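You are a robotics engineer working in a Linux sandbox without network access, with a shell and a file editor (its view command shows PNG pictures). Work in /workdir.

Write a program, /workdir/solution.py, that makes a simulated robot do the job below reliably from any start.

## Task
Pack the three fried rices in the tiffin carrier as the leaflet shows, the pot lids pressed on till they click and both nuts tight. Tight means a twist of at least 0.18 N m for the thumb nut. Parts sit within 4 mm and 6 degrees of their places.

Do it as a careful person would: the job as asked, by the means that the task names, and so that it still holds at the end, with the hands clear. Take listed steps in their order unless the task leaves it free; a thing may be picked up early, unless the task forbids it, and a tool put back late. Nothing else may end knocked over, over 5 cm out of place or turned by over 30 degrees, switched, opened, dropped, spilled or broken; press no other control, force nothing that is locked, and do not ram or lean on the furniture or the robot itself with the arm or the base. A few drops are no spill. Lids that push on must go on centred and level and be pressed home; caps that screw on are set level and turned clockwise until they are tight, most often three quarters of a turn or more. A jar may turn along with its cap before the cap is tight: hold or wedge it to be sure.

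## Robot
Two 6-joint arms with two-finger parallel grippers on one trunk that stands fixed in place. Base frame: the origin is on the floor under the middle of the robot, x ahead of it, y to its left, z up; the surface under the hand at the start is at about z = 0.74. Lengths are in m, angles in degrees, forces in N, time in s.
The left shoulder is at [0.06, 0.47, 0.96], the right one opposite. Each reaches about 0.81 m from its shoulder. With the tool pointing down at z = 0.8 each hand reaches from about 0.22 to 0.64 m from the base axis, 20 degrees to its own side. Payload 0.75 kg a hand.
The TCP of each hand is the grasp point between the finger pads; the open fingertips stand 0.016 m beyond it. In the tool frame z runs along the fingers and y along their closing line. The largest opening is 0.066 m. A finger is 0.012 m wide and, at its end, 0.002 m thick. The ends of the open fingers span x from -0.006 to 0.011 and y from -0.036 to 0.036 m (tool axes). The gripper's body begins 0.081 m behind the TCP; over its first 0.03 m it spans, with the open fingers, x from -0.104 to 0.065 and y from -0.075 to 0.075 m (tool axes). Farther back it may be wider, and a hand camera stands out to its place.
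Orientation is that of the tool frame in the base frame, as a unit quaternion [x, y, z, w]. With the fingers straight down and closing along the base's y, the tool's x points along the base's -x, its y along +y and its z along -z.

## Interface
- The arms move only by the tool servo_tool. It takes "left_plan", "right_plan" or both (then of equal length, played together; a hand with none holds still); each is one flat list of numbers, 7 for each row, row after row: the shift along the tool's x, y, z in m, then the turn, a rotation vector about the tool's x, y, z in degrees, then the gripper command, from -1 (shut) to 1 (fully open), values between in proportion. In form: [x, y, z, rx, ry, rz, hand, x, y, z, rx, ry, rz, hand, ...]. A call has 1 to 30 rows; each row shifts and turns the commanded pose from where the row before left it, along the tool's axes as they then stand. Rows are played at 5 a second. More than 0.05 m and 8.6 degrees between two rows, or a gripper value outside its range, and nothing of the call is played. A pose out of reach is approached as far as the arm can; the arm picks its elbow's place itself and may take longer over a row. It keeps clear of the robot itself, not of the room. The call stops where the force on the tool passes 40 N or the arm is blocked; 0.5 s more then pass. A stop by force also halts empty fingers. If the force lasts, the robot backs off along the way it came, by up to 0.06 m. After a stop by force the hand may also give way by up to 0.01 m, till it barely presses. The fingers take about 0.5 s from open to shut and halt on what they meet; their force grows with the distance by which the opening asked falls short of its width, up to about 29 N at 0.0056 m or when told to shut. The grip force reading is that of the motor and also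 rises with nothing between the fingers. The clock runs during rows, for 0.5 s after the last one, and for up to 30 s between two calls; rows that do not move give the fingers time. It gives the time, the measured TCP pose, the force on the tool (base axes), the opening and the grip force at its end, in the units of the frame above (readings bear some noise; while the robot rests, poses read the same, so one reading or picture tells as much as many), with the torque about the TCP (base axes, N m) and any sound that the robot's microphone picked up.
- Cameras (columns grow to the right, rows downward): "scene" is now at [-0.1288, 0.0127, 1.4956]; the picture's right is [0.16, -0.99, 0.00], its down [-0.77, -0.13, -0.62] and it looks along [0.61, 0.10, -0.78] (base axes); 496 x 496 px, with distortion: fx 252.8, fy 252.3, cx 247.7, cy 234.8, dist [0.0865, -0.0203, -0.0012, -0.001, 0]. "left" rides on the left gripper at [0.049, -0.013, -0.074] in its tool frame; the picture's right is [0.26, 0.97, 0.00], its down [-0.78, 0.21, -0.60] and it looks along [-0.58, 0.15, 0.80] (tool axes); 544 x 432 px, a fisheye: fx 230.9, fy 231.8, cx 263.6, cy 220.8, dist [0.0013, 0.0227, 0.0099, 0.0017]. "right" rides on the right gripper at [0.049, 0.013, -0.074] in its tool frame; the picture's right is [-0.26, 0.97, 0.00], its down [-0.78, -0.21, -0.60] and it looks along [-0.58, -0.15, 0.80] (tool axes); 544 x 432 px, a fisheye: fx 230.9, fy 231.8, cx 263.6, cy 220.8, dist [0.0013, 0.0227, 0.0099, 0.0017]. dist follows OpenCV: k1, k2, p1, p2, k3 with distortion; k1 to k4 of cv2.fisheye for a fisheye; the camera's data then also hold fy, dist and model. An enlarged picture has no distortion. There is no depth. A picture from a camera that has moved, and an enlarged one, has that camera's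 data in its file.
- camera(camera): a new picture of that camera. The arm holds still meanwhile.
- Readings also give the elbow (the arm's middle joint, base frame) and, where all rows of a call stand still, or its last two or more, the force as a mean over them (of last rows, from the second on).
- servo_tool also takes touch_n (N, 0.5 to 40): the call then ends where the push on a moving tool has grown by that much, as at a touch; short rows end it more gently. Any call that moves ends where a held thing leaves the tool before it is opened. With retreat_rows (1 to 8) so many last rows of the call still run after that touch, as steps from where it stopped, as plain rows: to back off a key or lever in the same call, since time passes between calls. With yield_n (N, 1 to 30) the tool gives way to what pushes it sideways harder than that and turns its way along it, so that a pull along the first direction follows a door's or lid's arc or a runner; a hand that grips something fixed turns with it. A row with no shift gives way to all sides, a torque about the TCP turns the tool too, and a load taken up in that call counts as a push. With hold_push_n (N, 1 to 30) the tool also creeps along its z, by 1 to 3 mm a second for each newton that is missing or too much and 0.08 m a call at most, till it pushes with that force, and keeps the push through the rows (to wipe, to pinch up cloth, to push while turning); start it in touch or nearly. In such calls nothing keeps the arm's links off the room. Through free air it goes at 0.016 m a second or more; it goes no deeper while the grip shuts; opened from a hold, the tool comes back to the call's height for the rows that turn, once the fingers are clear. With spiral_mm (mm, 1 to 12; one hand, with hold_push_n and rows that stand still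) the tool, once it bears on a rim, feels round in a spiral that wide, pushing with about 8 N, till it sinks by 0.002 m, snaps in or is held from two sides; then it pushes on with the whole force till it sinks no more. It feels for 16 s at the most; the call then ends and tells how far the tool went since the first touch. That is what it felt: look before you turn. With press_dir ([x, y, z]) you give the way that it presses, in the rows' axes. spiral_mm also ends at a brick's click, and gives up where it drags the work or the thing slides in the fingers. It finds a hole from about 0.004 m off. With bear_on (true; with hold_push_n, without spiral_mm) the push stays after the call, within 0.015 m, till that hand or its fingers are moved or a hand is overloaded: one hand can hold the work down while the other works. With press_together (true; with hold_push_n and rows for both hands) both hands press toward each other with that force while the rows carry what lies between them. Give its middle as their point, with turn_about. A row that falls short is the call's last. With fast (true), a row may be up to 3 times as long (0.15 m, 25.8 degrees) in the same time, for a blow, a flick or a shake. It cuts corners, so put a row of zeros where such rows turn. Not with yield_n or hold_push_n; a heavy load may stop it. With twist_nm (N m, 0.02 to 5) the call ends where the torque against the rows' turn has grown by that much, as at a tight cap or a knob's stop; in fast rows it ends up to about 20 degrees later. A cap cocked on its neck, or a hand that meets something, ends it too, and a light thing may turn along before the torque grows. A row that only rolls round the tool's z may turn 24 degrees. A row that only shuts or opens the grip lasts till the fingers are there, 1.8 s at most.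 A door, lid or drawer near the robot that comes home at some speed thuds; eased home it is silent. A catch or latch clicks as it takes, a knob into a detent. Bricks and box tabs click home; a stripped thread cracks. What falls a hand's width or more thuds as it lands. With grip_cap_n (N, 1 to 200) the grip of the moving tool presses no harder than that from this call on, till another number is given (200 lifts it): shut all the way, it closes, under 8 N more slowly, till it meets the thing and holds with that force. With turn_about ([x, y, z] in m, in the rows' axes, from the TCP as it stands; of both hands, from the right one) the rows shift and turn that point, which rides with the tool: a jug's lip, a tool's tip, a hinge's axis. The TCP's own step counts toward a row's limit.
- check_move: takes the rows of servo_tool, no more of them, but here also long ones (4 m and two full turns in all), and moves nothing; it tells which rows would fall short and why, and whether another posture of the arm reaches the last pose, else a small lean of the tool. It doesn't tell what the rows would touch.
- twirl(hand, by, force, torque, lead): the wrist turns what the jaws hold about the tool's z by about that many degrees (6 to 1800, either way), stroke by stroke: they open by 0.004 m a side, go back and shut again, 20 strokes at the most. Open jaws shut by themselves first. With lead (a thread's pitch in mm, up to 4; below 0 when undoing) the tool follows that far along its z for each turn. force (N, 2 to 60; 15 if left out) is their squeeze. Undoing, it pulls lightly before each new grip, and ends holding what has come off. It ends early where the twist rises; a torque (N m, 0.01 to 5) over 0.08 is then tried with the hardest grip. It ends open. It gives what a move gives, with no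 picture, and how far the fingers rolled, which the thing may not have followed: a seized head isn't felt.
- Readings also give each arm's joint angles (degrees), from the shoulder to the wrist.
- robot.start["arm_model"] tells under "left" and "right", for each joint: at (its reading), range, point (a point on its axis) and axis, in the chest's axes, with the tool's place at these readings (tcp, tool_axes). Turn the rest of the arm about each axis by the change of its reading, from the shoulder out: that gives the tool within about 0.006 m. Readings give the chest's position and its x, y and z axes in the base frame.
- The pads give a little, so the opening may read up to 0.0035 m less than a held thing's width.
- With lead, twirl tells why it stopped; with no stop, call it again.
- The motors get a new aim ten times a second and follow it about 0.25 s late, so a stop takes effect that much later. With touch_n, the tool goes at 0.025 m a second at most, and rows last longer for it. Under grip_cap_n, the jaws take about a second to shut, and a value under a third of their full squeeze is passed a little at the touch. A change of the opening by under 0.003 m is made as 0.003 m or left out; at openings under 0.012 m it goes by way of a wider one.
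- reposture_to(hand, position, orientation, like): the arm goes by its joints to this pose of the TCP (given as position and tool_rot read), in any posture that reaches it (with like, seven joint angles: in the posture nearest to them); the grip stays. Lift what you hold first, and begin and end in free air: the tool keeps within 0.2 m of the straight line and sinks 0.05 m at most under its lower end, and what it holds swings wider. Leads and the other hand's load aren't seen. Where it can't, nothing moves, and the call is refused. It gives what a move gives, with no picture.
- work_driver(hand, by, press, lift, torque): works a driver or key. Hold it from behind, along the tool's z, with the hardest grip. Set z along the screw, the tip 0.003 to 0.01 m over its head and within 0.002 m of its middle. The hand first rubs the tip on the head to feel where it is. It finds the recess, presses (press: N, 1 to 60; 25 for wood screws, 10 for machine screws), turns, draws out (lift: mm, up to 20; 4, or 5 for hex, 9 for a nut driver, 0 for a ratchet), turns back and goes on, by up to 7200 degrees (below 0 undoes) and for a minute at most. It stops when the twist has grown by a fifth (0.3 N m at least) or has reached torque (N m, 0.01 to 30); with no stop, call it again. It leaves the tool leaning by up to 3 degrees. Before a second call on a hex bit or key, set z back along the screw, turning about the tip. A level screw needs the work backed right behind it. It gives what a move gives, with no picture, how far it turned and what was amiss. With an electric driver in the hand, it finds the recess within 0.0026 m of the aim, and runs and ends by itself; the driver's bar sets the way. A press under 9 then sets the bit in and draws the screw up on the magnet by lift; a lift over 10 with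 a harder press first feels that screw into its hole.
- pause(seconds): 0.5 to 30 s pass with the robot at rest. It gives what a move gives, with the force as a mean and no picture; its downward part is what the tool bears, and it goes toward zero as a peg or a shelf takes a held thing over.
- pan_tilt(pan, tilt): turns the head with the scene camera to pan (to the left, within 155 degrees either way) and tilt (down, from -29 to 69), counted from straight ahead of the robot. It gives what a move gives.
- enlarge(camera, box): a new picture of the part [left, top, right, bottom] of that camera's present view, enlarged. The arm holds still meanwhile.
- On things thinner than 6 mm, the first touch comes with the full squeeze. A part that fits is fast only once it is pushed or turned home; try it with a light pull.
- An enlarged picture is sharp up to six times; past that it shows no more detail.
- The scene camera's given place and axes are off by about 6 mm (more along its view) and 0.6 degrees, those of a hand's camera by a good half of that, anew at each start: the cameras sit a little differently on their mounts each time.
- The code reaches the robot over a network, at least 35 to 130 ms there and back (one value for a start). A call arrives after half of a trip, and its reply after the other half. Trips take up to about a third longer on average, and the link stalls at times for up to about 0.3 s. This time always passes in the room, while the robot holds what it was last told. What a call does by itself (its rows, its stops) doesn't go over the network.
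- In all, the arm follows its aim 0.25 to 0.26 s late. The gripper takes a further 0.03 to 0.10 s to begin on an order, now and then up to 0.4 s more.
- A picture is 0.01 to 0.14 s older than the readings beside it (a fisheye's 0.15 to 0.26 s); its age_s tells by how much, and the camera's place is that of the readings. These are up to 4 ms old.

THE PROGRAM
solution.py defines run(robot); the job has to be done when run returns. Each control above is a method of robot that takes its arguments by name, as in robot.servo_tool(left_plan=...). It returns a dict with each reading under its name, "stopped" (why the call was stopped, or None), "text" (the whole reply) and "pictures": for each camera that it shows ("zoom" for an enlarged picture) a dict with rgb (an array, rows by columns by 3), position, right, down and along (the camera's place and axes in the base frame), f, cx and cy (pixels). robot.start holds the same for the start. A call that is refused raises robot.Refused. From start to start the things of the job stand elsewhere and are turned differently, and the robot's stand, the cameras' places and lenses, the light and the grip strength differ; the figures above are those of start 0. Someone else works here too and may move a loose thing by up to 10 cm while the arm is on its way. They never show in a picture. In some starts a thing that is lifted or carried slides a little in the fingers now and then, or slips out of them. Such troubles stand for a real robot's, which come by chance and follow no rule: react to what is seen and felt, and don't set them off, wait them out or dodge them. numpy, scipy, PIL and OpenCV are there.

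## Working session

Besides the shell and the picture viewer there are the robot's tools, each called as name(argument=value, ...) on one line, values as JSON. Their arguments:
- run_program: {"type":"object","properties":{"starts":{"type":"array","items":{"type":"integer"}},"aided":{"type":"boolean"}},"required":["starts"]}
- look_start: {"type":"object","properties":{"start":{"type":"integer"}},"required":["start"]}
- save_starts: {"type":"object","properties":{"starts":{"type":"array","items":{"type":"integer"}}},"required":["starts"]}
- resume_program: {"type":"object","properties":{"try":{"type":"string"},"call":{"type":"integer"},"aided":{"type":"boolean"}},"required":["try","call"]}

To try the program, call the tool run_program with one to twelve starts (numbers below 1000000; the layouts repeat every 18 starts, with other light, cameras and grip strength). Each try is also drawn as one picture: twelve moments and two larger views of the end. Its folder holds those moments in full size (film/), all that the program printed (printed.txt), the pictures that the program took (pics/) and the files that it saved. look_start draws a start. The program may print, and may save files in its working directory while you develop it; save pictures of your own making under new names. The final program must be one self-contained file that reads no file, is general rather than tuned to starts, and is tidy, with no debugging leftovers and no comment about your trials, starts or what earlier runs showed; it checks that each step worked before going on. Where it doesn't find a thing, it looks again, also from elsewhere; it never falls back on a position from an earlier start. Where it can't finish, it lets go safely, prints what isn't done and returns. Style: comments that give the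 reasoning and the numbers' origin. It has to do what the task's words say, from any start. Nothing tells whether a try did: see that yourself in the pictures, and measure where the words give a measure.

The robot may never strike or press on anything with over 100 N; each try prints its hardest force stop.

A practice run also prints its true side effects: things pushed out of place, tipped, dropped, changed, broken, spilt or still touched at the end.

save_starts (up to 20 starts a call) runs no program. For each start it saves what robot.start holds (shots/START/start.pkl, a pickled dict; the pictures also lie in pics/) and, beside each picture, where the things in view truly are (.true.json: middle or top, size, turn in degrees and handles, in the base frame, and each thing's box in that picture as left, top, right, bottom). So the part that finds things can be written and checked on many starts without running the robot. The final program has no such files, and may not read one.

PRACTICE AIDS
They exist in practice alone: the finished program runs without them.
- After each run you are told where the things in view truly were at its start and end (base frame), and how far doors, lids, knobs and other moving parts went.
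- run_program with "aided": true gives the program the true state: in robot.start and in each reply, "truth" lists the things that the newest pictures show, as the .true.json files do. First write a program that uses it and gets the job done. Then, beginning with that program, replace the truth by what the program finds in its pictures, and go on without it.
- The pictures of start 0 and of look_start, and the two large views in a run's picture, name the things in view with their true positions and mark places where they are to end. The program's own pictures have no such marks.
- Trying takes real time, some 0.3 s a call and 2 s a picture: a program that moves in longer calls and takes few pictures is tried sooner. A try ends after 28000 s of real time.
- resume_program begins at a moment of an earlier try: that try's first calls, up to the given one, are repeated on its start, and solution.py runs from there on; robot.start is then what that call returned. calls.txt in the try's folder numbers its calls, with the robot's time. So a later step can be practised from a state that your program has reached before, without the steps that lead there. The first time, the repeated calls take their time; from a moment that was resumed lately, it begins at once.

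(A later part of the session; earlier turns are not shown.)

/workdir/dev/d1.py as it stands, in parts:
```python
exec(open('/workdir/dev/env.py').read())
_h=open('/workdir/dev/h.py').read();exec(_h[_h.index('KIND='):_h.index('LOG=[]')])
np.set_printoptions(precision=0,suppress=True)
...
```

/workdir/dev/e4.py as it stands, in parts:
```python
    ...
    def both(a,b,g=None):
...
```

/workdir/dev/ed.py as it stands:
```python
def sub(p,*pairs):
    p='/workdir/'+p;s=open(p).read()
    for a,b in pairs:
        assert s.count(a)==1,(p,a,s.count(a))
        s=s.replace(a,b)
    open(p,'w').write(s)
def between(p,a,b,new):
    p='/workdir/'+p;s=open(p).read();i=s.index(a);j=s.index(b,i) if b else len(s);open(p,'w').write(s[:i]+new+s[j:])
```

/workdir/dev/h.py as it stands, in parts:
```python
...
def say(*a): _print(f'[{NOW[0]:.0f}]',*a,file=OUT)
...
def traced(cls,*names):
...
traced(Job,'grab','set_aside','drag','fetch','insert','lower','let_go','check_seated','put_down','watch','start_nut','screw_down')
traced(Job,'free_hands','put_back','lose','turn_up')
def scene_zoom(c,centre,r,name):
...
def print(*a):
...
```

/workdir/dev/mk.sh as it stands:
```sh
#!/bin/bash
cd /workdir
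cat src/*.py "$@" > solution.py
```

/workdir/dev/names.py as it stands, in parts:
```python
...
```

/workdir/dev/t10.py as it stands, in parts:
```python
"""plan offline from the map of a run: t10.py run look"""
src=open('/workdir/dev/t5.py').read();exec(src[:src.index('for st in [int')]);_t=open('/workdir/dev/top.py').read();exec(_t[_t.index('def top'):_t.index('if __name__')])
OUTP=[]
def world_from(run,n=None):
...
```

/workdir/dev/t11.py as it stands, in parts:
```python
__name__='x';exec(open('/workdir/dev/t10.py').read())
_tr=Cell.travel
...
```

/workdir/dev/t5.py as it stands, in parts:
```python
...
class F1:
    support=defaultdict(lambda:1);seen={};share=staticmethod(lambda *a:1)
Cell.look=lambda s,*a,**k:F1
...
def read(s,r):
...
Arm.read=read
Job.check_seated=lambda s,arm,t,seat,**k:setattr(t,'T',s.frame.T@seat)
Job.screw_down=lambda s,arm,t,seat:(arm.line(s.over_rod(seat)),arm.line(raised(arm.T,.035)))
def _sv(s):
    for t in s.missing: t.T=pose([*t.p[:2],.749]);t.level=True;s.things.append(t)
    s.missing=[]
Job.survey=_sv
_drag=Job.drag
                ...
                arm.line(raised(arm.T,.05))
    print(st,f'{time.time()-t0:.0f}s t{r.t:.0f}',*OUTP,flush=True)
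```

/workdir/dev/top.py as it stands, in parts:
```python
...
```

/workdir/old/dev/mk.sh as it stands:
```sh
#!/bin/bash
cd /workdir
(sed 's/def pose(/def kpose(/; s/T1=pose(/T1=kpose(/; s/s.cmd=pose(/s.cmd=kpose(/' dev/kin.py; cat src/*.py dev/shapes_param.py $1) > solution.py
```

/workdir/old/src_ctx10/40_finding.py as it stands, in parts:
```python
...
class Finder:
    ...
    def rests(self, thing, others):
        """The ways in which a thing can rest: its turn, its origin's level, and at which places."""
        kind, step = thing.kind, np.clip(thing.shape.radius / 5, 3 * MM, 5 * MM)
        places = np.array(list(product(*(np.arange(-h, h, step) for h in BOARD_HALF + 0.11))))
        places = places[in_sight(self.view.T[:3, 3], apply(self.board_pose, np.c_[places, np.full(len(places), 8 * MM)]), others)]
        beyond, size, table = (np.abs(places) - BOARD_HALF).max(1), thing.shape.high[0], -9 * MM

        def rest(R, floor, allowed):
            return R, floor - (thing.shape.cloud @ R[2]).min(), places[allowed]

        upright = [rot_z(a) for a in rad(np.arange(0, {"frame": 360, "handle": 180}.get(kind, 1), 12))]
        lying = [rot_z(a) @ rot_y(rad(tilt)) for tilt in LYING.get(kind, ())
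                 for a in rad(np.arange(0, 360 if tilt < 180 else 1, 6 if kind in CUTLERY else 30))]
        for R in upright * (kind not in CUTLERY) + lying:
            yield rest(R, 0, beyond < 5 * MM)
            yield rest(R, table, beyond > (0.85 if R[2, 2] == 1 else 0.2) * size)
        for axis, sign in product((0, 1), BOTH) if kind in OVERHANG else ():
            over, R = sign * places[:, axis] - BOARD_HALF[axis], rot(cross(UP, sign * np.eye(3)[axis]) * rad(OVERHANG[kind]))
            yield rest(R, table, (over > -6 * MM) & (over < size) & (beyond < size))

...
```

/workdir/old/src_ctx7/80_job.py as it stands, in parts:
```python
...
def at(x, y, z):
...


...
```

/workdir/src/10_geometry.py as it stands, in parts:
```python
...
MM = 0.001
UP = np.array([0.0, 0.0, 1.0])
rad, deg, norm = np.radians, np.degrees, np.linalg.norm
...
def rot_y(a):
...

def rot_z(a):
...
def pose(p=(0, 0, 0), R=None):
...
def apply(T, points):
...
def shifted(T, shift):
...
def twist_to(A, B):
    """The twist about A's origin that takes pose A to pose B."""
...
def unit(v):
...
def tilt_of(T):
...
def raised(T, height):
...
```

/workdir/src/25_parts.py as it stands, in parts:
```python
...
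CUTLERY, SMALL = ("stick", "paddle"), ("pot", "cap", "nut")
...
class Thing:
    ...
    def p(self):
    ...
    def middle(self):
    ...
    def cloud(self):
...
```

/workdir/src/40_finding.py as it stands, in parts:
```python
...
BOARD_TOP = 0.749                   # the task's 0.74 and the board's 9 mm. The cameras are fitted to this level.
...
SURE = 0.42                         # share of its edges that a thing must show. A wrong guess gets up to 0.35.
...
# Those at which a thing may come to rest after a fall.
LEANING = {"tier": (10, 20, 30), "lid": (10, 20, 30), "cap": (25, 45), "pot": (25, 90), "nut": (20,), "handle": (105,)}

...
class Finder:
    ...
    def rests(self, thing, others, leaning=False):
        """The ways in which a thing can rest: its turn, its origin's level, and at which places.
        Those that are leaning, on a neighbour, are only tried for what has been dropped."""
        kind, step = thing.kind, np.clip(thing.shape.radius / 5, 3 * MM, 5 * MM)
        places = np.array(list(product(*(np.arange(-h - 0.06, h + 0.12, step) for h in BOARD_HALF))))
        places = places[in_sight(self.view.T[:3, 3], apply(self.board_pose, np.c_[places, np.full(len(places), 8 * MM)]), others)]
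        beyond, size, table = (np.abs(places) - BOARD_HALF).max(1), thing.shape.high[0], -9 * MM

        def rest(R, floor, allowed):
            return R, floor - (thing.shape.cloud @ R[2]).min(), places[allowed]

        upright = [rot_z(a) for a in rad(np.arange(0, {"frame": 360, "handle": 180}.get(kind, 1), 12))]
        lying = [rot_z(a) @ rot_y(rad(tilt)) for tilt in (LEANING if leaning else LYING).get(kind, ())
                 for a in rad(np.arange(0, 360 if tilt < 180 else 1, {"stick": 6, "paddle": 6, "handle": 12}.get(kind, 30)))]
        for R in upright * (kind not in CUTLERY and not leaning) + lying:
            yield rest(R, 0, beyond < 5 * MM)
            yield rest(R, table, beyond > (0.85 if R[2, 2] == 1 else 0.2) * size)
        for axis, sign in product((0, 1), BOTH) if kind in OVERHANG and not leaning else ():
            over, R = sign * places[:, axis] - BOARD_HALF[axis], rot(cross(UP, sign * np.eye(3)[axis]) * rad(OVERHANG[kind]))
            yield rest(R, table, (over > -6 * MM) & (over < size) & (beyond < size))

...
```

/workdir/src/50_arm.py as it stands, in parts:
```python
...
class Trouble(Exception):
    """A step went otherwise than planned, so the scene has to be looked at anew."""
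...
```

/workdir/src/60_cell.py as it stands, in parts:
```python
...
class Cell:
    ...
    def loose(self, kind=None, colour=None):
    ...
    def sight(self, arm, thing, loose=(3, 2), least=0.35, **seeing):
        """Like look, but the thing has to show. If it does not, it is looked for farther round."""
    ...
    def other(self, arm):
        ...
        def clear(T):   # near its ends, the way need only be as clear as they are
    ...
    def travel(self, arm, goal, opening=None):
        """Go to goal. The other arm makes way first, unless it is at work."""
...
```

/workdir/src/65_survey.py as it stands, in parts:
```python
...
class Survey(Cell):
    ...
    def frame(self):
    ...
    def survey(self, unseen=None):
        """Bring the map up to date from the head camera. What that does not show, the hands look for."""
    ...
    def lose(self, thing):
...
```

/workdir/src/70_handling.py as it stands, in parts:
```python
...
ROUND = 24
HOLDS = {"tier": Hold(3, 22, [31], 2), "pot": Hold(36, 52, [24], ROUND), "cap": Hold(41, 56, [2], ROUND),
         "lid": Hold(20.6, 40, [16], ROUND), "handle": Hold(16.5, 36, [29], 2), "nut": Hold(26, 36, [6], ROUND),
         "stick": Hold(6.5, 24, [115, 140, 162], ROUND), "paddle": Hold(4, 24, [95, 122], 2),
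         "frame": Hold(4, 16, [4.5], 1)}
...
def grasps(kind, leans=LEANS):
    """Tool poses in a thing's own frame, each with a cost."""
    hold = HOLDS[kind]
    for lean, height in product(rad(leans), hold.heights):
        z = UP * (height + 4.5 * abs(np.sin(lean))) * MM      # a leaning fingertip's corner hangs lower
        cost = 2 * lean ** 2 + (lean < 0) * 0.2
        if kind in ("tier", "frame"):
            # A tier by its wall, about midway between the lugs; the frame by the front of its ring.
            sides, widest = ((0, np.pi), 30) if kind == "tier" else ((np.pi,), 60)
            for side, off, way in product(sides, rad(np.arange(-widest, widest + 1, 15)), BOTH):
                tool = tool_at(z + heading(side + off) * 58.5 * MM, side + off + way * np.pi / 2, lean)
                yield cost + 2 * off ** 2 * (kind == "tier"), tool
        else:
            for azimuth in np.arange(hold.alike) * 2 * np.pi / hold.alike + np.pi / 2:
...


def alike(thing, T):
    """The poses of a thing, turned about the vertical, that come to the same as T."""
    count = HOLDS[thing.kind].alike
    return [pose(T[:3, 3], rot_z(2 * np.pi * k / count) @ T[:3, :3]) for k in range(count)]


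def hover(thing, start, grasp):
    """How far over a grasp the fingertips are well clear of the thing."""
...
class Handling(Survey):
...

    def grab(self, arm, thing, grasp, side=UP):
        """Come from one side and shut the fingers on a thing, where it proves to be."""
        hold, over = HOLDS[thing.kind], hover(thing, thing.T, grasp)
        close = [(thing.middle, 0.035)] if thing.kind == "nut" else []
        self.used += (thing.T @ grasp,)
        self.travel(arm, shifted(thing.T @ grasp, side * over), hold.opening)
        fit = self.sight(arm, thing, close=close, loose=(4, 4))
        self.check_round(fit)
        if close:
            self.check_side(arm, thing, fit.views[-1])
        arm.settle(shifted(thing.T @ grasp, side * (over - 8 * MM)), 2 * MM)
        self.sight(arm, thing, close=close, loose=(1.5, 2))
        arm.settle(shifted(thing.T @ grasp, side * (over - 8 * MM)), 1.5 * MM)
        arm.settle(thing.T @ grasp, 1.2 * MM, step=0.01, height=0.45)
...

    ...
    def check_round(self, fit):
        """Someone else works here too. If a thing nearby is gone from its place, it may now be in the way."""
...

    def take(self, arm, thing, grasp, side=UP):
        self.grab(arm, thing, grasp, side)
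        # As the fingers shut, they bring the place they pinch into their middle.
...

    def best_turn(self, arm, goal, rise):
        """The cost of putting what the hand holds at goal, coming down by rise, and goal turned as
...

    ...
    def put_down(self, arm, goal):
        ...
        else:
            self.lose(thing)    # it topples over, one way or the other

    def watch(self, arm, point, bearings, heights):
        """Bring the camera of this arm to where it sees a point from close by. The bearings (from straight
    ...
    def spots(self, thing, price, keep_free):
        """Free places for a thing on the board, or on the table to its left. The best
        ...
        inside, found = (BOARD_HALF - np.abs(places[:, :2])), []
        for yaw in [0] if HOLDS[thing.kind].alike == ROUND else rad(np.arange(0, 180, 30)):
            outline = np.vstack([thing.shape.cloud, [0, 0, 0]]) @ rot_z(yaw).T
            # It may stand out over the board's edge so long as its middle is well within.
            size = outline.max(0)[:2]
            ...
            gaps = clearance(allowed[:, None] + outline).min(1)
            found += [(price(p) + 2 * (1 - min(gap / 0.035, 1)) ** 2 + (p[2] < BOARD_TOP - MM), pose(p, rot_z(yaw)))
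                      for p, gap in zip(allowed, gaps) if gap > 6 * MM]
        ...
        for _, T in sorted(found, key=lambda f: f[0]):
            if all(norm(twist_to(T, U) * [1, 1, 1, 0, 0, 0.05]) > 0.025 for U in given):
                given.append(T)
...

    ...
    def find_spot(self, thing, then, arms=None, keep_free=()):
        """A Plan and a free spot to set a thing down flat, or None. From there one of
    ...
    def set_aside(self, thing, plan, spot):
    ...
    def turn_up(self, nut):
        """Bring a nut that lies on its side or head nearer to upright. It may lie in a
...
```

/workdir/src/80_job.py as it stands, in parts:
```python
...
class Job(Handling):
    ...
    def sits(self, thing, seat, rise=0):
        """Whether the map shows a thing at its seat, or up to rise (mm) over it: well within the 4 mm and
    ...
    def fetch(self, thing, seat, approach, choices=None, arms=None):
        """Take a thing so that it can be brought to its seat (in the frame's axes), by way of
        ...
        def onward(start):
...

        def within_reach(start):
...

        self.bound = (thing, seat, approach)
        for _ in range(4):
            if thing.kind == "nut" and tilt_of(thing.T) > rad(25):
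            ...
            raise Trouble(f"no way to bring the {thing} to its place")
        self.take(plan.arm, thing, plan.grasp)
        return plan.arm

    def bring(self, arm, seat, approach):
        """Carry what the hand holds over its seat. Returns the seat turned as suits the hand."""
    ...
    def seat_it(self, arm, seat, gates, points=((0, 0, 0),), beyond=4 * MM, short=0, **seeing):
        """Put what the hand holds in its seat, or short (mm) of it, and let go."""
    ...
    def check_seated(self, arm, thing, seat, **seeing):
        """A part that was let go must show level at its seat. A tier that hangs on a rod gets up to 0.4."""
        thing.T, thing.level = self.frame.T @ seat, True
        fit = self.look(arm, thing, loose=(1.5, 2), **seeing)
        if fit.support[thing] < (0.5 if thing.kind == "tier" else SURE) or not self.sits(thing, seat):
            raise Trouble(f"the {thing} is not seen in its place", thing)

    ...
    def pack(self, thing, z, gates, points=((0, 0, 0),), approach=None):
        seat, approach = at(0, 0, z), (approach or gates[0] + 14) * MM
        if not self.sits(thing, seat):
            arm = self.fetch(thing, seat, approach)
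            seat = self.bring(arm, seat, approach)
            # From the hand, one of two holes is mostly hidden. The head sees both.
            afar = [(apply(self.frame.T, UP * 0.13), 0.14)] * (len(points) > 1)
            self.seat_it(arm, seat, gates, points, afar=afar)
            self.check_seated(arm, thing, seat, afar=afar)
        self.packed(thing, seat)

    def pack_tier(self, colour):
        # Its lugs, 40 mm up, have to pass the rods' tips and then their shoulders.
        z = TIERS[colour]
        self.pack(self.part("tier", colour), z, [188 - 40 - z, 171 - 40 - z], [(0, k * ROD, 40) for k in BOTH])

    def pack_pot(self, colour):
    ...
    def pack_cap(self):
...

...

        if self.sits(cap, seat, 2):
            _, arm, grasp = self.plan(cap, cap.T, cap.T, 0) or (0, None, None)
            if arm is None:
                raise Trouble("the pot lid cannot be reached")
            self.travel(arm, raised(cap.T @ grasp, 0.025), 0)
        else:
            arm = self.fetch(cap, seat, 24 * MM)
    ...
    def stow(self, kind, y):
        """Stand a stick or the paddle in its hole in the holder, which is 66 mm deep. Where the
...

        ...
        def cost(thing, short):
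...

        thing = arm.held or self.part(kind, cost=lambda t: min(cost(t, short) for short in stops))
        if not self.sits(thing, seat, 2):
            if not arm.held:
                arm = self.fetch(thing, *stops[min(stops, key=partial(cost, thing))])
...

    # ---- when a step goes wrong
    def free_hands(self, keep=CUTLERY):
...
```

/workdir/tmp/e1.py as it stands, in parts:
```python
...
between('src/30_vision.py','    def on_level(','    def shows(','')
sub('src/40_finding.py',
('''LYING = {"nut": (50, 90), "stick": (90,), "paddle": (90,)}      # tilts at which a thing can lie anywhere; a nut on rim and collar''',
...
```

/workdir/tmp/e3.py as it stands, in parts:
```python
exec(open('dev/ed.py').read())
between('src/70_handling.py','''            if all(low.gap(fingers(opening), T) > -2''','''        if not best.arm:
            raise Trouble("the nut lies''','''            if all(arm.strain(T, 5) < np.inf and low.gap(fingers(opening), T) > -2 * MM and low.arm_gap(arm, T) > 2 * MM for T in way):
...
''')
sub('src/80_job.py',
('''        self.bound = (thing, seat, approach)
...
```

```bash
cd /workdir; python - <<'E'
exec(open('dev/ed.py').read())
sub('src/40_finding.py',('''"nut": (20,), "handle": (105,)}''','''"nut": (20,), "stick": (76, 104)}'''),
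('''{"stick": 6, "paddle": 6, "handle": 12}.get(kind, 30)''','''6 if kind in CUTLERY else 30'''))
sub('src/70_handling.py',
('''    def grab(self, arm, thing, grasp, side=UP):
        """Come from one side and shut the fingers on a thing, where it proves to be."""
        hold, over = HOLDS[thing.kind], hover(thing, thing.T, grasp)
        close = [(thing.middle, 0.035)] if thing.kind == "nut" else []
''','''    def grab(self, arm, thing, grasp, side=UP):
        """Come from one side and shut the fingers on a thing, where it proves to be."""
        hold, over = HOLDS[thing.kind], hover(thing, thing.T, grasp)
        seeing = {"nut": dict(close=[(thing.middle, 0.035)]), "paddle": dict(afar=[(thing.middle, 0.09)])}.get(thing.kind, {})
'''),
('''        fit = self.sight(arm, thing, close=close, loose=(4, 4))
        self.check_round(fit)
        if close:
''','''        fit = self.sight(arm, thing, loose=(4, 4), **seeing)
        self.check_round(fit)
        if thing.kind == "nut":
'''),
("self.sight(arm, thing, close=close, loose=(1.5, 2))","self.sight(arm, thing, loose=(1.5, 2), **seeing)"),
('''    def take(self, arm, thing, grasp, side=UP):
''','''    def take(self, arm, thing, grasp, side=None):
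        if side is None:        # from above, but square to the closing line where the thing leans
            closing = (thing.T @ grasp)[:3, 1]
            side = unit(UP - closing[2] * closing)
'''),
('''    def best_turn(self, arm, goal, rise):''','''    def visit(self, thing, opening):
        """Bring a hand over a thing, as if to take it. Returns its arm."""
        plan = self.plan(thing, thing.T, thing.T, 0)
        if not plan:
            raise Trouble(f"the {thing} cannot be reached")
        self.travel(plan.arm, raised(thing.T @ plan.grasp, hover(thing, thing.T, plan.grasp)), opening)
        return plan.arm

    def best_turn(self, arm, goal, rise):'''))
sub('src/80_job.py',
('''        """A part that was let go must show level at its seat. A tier that hangs on a rod gets up to 0.4."""''',
 '''        """A part must show level at its seat, with half of its edges: a tier that hangs on a rod gets up
        to 0.4. Of the lid's edges the top tier's rim alone would give half, so more is asked there."""'''),
('''(0.5 if thing.kind == "tier" else SURE)''','''(0.68 if thing.kind == "lid" else 0.5)'''),
('''        if not self.sits(thing, seat):
            arm = self.fetch(thing, seat, approach)
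            seat = self.bring(arm, seat, approach)
            # From the hand, one of two holes is mostly hidden. The head sees both.
            afar = [(apply(self.frame.T, UP * 0.13), 0.14)] * (len(points) > 1)
            self.seat_it(arm, seat, gates, points, afar=afar)
            self.check_seated(arm, thing, seat, afar=afar)
''','''        # From the hand, one of two holes is mostly hidden. The head sees both.
        afar = [(apply(self.frame.T, UP * 0.13), 0.14)] * (len(points) > 1)
        if self.sits(thing, seat):
            arm = self.visit(thing, HOLDS[thing.kind].opening)
        else:
            arm = self.fetch(thing, seat, approach)
            seat = self.bring(arm, seat, approach)
            self.seat_it(arm, seat, gates, points, afar=afar)
        self.check_seated(arm, thing, seat, afar=afar)
'''),
('''            _, arm, grasp = self.plan(cap, cap.T, cap.T, 0) or (0, None, None)
            if arm is None:
                raise Trouble("the pot lid cannot be reached")
            self.travel(arm, raised(cap.T @ grasp, 0.025), 0)
''','''            arm = self.visit(cap, 0)
'''))
between('src/80_job.py','        if not self.sits(thing, seat, 2):\n            if not arm.held:','    # ---- when a step','''        hole = apply(self.frame.T @ seat, UP * gate * MM)
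        # Its own hand sees the paddle edge-on, so the other hand and the head have to see its face.
        bearings = [45, 55, 63, 116, 125] if kind == "paddle" else [45, 60, 80, 100]
        seeing = dict(afar=[(hole + UP * 0.1, 0.07)] * (kind == "paddle"))
        if self.sits(thing, seat, 2) and not arm.held:
            arm = self.watch(arm, hole, bearings, [42]) or arm
        else:
            if not arm.held:
                arm = self.fetch(thing, *stops[min(stops, key=partial(cost, thing))])
                cost.cache_clear()
            short = min(stops, key=partial(cost, thing))
            seat = raised(self.bring(arm, *stops[short]), -short * MM)
            self.bound, seeing["helper"] = (thing, seat, 0.05), self.watch(self.other(arm), hole, bearings, [42])
            self.seat_it(arm, seat, [gate], beyond=0, short=short, close=[(hole + UP * 0.01, 0.035)], **seeing)
        thing.T, thing.level = self.frame.T @ seat, False
        self.sight(arm, thing, loose=(5, 5), least=0.3, **seeing)
        if not self.sits(thing, seat, 2):
            raise Trouble(f"the {thing} has not slid home")
        self.carrier.append(thing)

''')
sub('dev/t5.py',("Job.check_seated=","Job.check_side=staticmethod(lambda *a:0)\nJob.gauge=lambda s,arm,h,seat:(arm.held.p-(s.frame.T@seat)[:3,3])/MM\nJob.check_seated="),
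("support=defaultdict(lambda:1);","views=[0];support=defaultdict(lambda:1);"))
sub('dev/h.py',("traced(Job,'free_hands'","""_gauge=Job.gauge
def gauge(self,arm,helper,seat):
    r=_gauge(self,arm,helper,seat);say('   gauge',r,f't{deg(tilt_of(arm.held.T)):.1f}');return r
Job.gauge=gauge
traced(Job,'visit','free_hands'"""))
E
cat > dev/t13.py <<'E'
"""offline: dropped sticks and toppled pots"""
src=open('/workdir/dev/t10.py').read();exec(src[:src.index('_fs=')])
rng=np.random.default_rng(int(sys.argv[2]))
for k in range(5):
    c=world_from('017_58',139 if sys.argv[1]=='stick' else 27);OUTP.clear();t0=time.time()
    t=[x for x in c.things if x.kind==sys.argv[1] and x not in c.carrier][0]
    R=rot_z(rng.uniform(0,6.3))@rot_y(np.pi/2);t.level=False
    mid=apply(c.board.T,[rng.uniform(-.08,.04),rng.uniform(-.34,-.2),0]) if t.kind=='stick' else t.p.copy()
    t.T=pose(mid-R@t.shape.middle,R);t.T=raised(t.T,.749-t.cloud[:,2].min());c.bound=(t,at(0,0,0),0)
    try: c.stow('stick',30) if t.kind=='stick' else c.pack_pot(t.colour)
    except Trouble as e: OUTP.append(str(e))
    print(mid*1e3,round(deg(np.arctan2(R[1,2],R[0,2]))),*OUTP,f'{time.time()-t0:.0f}s',flush=True)
E
grep "STEP" -A3 runs/017_start58/log.txt | grep -o "STEP [0-9]*" >/dev/null; awk '/STEP/{print $3, last} / L[0-9]+ /{last=$2}' runs/017_start58/log.txt | tr '\n' ';'; bash dev/mk.sh dev/h.py; python dev/names.py
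```

```text
0 ;1 L4;2 L14;3 L22;4 L29;5 L36;6 L43;7 L51;8 L59;9 L67;10 L75;11 L82;12 L88;13 L94;14 L119;15 L144;16 L151;17 L158;undefined []
attrs []
unused ['truth_world', '__repr__']
```

```bash
cd /workdir; sed -i 's/139 if/144 if/; s/else 27)/else 22)/' dev/t13.py; (timeout 500 python dev/t13.py stick 0; timeout 300 python dev/t13.py pot 0) 2>&1 | tail -14 & timeout 550 python dev/t5.py 9 3 2>&1 | tail -5; wait
```

```text
9 142s t724 capL10 capL0 S[410.  30.] fraL28 tieL0 potL0 capL0 tieR10 potL0 capL10 capL0 tieL0 potL20 capL10 lidR20 hanR28 nutR12 nutR0 nutL35 nutL0 nutR0 stiR45 stiR35 padR45
3 115s t647 S[390.  20.] fraL10 tieL0 potL0 capL0 tieR10 potL0 capL10 tieL0 potL20 capL28 lidR20 hanR20 nutR20 nutL0 nutR44 nutR0 stiR35 stiR35 padR28
[ 348. -249.  749.] -130 no way to bring the stick to its place 5s
[ 414. -127.  749.] 6 no way to bring the stick to its place 1s
[ 403. -179.  749.] -141 no way to bring the stick to its place 3s
[ 413. -255.  749.] -22 no way to bring the stick to its place 2s
[ 320. -152.  749.] -51 stiR55 7s
[363. 250. 749.] -130 potL45 potL0 60s
[363. 250. 749.] 97 potL45 potL0 90s
[363. 250. 749.] 15 potL55 potL0 72s
[363. 250. 749.] 6 potL55 potL0 62s
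```

```bash
cd /workdir; python - <<'E'
exec(open('dev/ed.py').read())
sub('src/70_handling.py',
('''    count = HOLDS[thing.kind].alike
''','''    count = 1 if thing.kind in CUTLERY and tilt_of(T) > rad(45) else HOLDS[thing.kind].alike
'''),
('''        for yaw in [0] if HOLDS[thing.kind].alike == ROUND else rad(np.arange(0, 180, 30)):
            outline = np.vstack([thing.shape.cloud, [0, 0, 0]]) @ rot_z(yaw).T
''','''        rest, turns = pose(), 1 if HOLDS[thing.kind].alike == ROUND else 6
        if thing.kind in CUTLERY:
            rest, turns = pose([-thing.shape.middle[2], 0, thing.shape.high[0]], rot_y(np.pi / 2)), 12
        for turned in [pose(R=rot_z(k * rad(30))) @ rest for k in range(turns)]:
            outline = np.vstack([apply(turned, thing.shape.cloud), [0, 0, 0]])
'''),
('''(p[2] < BOARD_TOP - MM), pose(p, rot_z(yaw)))''','''(p[2] < BOARD_TOP - MM), shifted(turned, p))'''),
('''            if all(norm(twist_to(T, U) * [1, 1, 1, 0, 0, 0.05]) > 0.025 for U in given):''',
 '''            if all(norm(twist_to(T, U) * [1, 1, 1, 0, 0, 0.05]) > 0.025 + 0.06 * (thing.kind in CUTLERY) for U in given):'''))
between('src/80_job.py','        self.bound = (thing, seat, approach)\n','        self.take(plan.arm, thing, plan.grasp)\n        return plan.arm','''        self.bound, plan = (thing, seat, approach), None
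        for _ in range(6):
            # A small thing that lies askew is set down flat first, so that the fingers can take it squarely.
            askew = tilt_of(thing.T) > rad(6) and thing.kind in SMALL
            plan = None if askew else onward(thing.T)
            if plan or thing.kind in CUTLERY and tilt_of(thing.T) < rad(45):
                break
            if thing.kind == "nut" and tilt_of(thing.T) > rad(25):
                self.turn_up(thing)
            else:
                found = self.find_spot(thing, onward, arms)
                if not found and (askew or not within_reach(thing.T)):
                    found = self.find_spot(thing, within_reach, arms)
                if not found:
                    break
                self.set_aside(thing, *found)
            if thing in self.missing:
                self.survey()
            if thing in self.missing:
                raise Trouble(f"the {thing} is not found again")
        if not plan:
            raise Trouble(f"no way to bring the {thing} to its place")
''')
sub('src/70_handling.py',("self.lose(thing)    # it topples over, one way or the other","self.lose(thing)    # it topples or rolls, one way or the other"))
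sub('dev/t5.py',("    for t in s.missing: t.T=pose([*t.p[:2],.749]);t.level=True;s.things.append(t)","""    for t in s.missing:
        if t.kind=='nut': t.T=pose([*t.p[:2],.749]);t.level=True
        s.things.append(t)"""))
E
timeout 400 python dev/t13.py stick 0 2>&1 | tail &  timeout 400 python dev/t13.py stick 1 2>&1 | tail; wait
```

```text
[ 348. -249.  749.] -130 no way to bring the stick to its place 5s
[ 414. -127.  749.] 6 no way to bring the stick to its place 2s
[ 403. -179.  749.] -141 no way to bring the stick to its place 6s
[ 413. -255.  749.] -22 no way to bring the stick to its place 4s
[ 320. -152.  749.] -51 stiR55 9s
[ 429. -235.  749.] -175 stiR55 11s
[ 353. -195.  749.] -18 no way to bring the stick to its place 6s
[ 365. -178.  749.] -61 stiR55 11s
[ 406. -180.  749.] 10 no way to bring the stick to its place 2s
[ 410. -212.  749.] 119 no way to bring the stick to its place 12s
```

```bash
cd /workdir; cat > tmp/d.py <<'E'
src=open('/workdir/dev/t10.py').read();exec(src[:src.index('_fs=')])
c=world_from('017_58',144);t=[x for x in c.things if x.kind=='stick'][0];R=rot_z(rad(6))@rot_y(np.pi/2);mid=np.array([.414,-.157,.749]);t.level=False
t.T=pose(mid-R@t.shape.middle,R);t.T=raised(t.T,.749-t.cloud[:,2].min());print(t.p*1e3,c.frame.p*1e3,[(x,x.p*1e3) for x in c.loose()])
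print(c.plan(t,t.T,t.T,0));S=[s for _,s in zip(range(50),c.spots(t,lambda p:norm(p-t.p),()))];print(len(S))
for s in S[:16]:
    a=c.plan(t,t.T,s,.025);b=c.plan(t,s,c.frame.T@at(82,30,29),.059);print(s[:3,3]*1e3,s[:3,2].round(1)*10,a and round(a.cost,1),b and round(b.cost,1))
E
python tmp/d.py
```

```text
[ 324. -166.  752.] [403.  11. 751.] [(stick, array([ 324., -166.,  752.])), (stick, array([ 532., -221.,  749.])), (paddle, array([ 529., -271.,  749.]))]
None
50
[ 236. -164.  752.] [10.  0.  0.] None 5.4
[ 326. -254.  752.] [ 0. 10.  0.] None None
[ 404. -209.  752.] [-9.  5.  0.] None None
[ 404. -119.  752.] [-9. -5.  0.] None None
[326. -74. 752.] [ -0. -10.   0.] None 2.3
[ 248. -249.  752.] [9. 5. 0.] None None
[241. -86. 752.] [ 5. -9.  0.] None 2.2
[ 401. -293.  752.] [-5.  9.  0.] None 2.3
[ 476. -165.  752.] [-10.   0.   0.] None 3.7
[ 310. -157.  752.] [ 5. -9.  0.] None 2.2
[ 331. -172.  752.] [-5.  9.  0.] None None
[281.  -7. 752.] [ 5. -9.  0.] None 2.2
[ 295. -334.  752.] [ 0. 10.  0.] None 2.4
[494. -80. 752.] [-9. -5.  0.] None 4.7
[ 475. -255.  752.] [-10.   0.   0.] None 4.1
[ 370. -197.  752.] [-5. -9.  0.] None 3.0
```

```bash
cd /workdir; python - <<'E'
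exec(open('dev/ed.py').read())
sub('src/70_handling.py',('''    hold = HOLDS[kind]
    for lean, height in product(rad(leans), hold.heights):''','''    hold, fallen = HOLDS[kind], (72, -72, 88) * (kind == "stick")
    for lean, height in product(rad([*leans, *fallen]), hold.heights):'''))
E
python tmp/d.py | sed -n 2,8p; bash dev/mk.sh dev/h.py; python dev/names.py
```

```text
Plan(cost=np.float64(6.581011574684557), arm=<__main__.Arm object at 0x7f60927aed50>, grasp=array([[ 0., -0.,  1., -0.],
       [-0., -1., -0.,  0.],
       [ 1.,  0., -0.,  0.],
       [ 0.,  0.,  0.,  1.]]))
50
[ 236. -164.  752.] [10.  0.  0.] 6.7 5.4
[ 326. -254.  752.] [ 0. 10.  0.] None None
undefined []
attrs []
unused ['truth_world', '__repr__']
```

run_program(starts=[73,78])

```text
start 73: the program ran to its end; ended at 1433 s after 779 calls; force stops 0; side effects: none; picture: runs/018_start73/film.png
truly, at the start (base frame, m): red tier middle [0.526, 0.403, 0.774], turned 176.0 degrees; red garnish pot middle [0.346, 0.176, 0.766], turned 47.0 degrees; yellow tier middle [0.399, -0.27, 0.774], turned -90.0 degrees; yellow garnish pot middle [0.219, 0.176, 0.762], turned -85.0 degrees; green tier middle [0.28, 0.343, 0.774], turned -132.0 degrees; green garnish pot middle [0.475, 0.166, 0.766], turned -170.0 degrees; carrier lid middle [0.304, -0.135, 0.764], turned -90.0 degrees; carrier handle middle [0.474, -0.12, 0.771], turned 0.0 degrees; travel chopstick middle [0.539, -0.225, 0.839], turned -90.0 degrees; travel chopstick middle [0.539, -0.275, 0.839], turned -90.0 degrees; bamboo rice paddle middle [0.537, -0.325, 0.824], turned -90.0 degrees; pot lid middle [0.279, 0.115, 0.754], turned -90.0 degrees; pot lid middle [0.279, 0.047, 0.754], turned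 -90.0 degrees; pot lid middle [0.309, -0.012, 0.754], turned -13.0 degrees; thumb nut middle [0.243, -0.35, 0.756], turned 142.0 degrees; thumb nut middle [0.297, -0.372, 0.756], turned -146.0 degrees
truly, at the end (base frame, m): red tier middle [0.417, 0.0, 0.778], turned 89.0 degrees; yellow tier middle [0.417, -0.001, 0.824], turned -92.0 degrees; green tier middle [0.417, -0.001, 0.87], turned 88.0 degrees; carrier lid middle [0.417, -0.001, 0.904], turned -137.0 degrees; carrier handle middle [0.416, -0.001, 0.942], turned -92.0 degrees; travel chopstick middle [0.499, 0.025, 0.843], turned -16.0 degrees; travel chopstick middle [0.498, 0.005, 0.843], turned 0.0 degrees; bamboo rice paddle middle [0.498, -0.029, 0.828], turned -92.0 degrees; thumb nut middle [0.418, 0.075, 0.931], turned -53.0 degrees; thumb nut middle [0.414, -0.076, 0.931], turned 153.0 degrees; fire extinguisher middle [0.051, 0.709, 0.759], turned 0.0 degrees
0 troubles; The carrier is packed. ; real 4178 cpu 332 MB 242

start 78: the program ran to its end; ended at 672 s after 362 calls; force stops 0; side effects: none; picture: runs/018_start78/film.png
truly, at the start (base frame, m): red tier middle [0.559, 0.425, 0.774], turned 55.0 degrees; red garnish pot middle [0.404, 0.19, 0.766], turned -90.0 degrees; yellow tier middle [0.449, -0.27, 0.774], turned -90.0 degrees; yellow garnish pot middle [0.321, 0.207, 0.766], turned -90.0 degrees; green tier middle [0.369, 0.33, 0.774], turned -90.0 degrees; green garnish pot middle [0.491, 0.158, 0.766], turned 85.0 degrees; carrier lid middle [0.354, -0.135, 0.764], turned -90.0 degrees; carrier handle middle [0.524, -0.12, 0.771], turned 0.0 degrees; travel chopstick middle [0.589, -0.225, 0.839], turned -90.0 degrees; travel chopstick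 middle [0.589, -0.275, 0.839], turned -90.0 degrees; bamboo rice paddle middle [0.587, -0.325, 0.824], turned -90.0 degrees; pot lid middle [0.602, 0.168, 0.754], turned 141.0 degrees; pot lid middle [0.393, -0.007, 0.754], turned -90.0 degrees; pot lid middle [0.335, -0.247, 0.754], turned -60.0 degrees; thumb nut middle [0.346, -0.372, 0.756], turned -5.0 degrees; thumb nut middle [0.294, -0.348, 0.756], turned -136.0 degrees
truly, at the end (base frame, m): red tier middle [0.406, 0.01, 0.778], turned -91.0 degrees; yellow tier middle [0.407, 0.009, 0.824], turned -91.0 degrees; green tier middle [0.407, 0.009, 0.87], turned -91.0 degrees; green garnish pot middle [0.407, 0.01, 0.868], turned 40.0 degrees; carrier lid middle [0.406, 0.01, 0.904], turned -137.0 degrees; carrier handle middle [0.523, -0.122, 0.771], turned 0.0 degrees; travel chopstick middle [0.589, -0.225, 0.839], turned -90.0 degrees; travel chopstick middle [0.589, -0.275, 0.839], turned -90.0 degrees; bamboo rice paddle middle [0.587, -0.325, 0.824], turned -90.0 degrees; pot lid middle [0.407, 0.01, 0.883], turned -122.0 degrees; thumb nut middle [0.346, -0.372, 0.756], turned -5.0 degrees; thumb nut middle [0.294, -0.348, 0.756], turned -136.0 degrees; fire extinguisher middle [0.101, 0.709, 0.759], turned 0.0 degrees
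                                                                                                      ^^^^^^^^^^^^^^^^^^^^^^^^^^
KeyError: 'dev stop'

3 troubles; the handle: no way to bring the handle t ; real 1875 cpu 184 MB 238
```

```bash
cd /workdir && ls && wc -l src/*.py && cat dev/lg.sh && cat dev/mk.sh && nproc && free -g
```

```text
dev
lay.py
mont.py
old
pics
runs
shots
solution.py
src
start0
tmp
    10 src/00_head.py
   104 src/10_geometry.py
   135 src/20_shapes.py
   197 src/25_parts.py
   253 src/30_vision.py
   167 src/40_finding.py
   246 src/50_arm.py
   290 src/60_cell.py
   159 src/65_survey.py
   307 src/70_handling.py
   530 src/80_job.py
  2398 total
#!/bin/bash
# lg.sh run_start step [m]
f=/workdir/runs/$(echo $1 | sed 's/_/_start/')/log.txt
awk -v s="$2" '/STEP /{on=($3==s)} on' $f | { if [ -z "$3" ]; then grep -v '    m [lr] '; else cat; fi; } | sed -e 's/  */ /g' -e 's/\[ /[/g' -e 's/ \]/]/g' | cut -c1-${W:-200}
#!/bin/bash
cd /workdir
cat src/*.py "$@" > solution.py
2
               total        used        free      shared  buff/cache   available
Mem:               3           0           3           0           0           3
Swap:              0           0           0
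```

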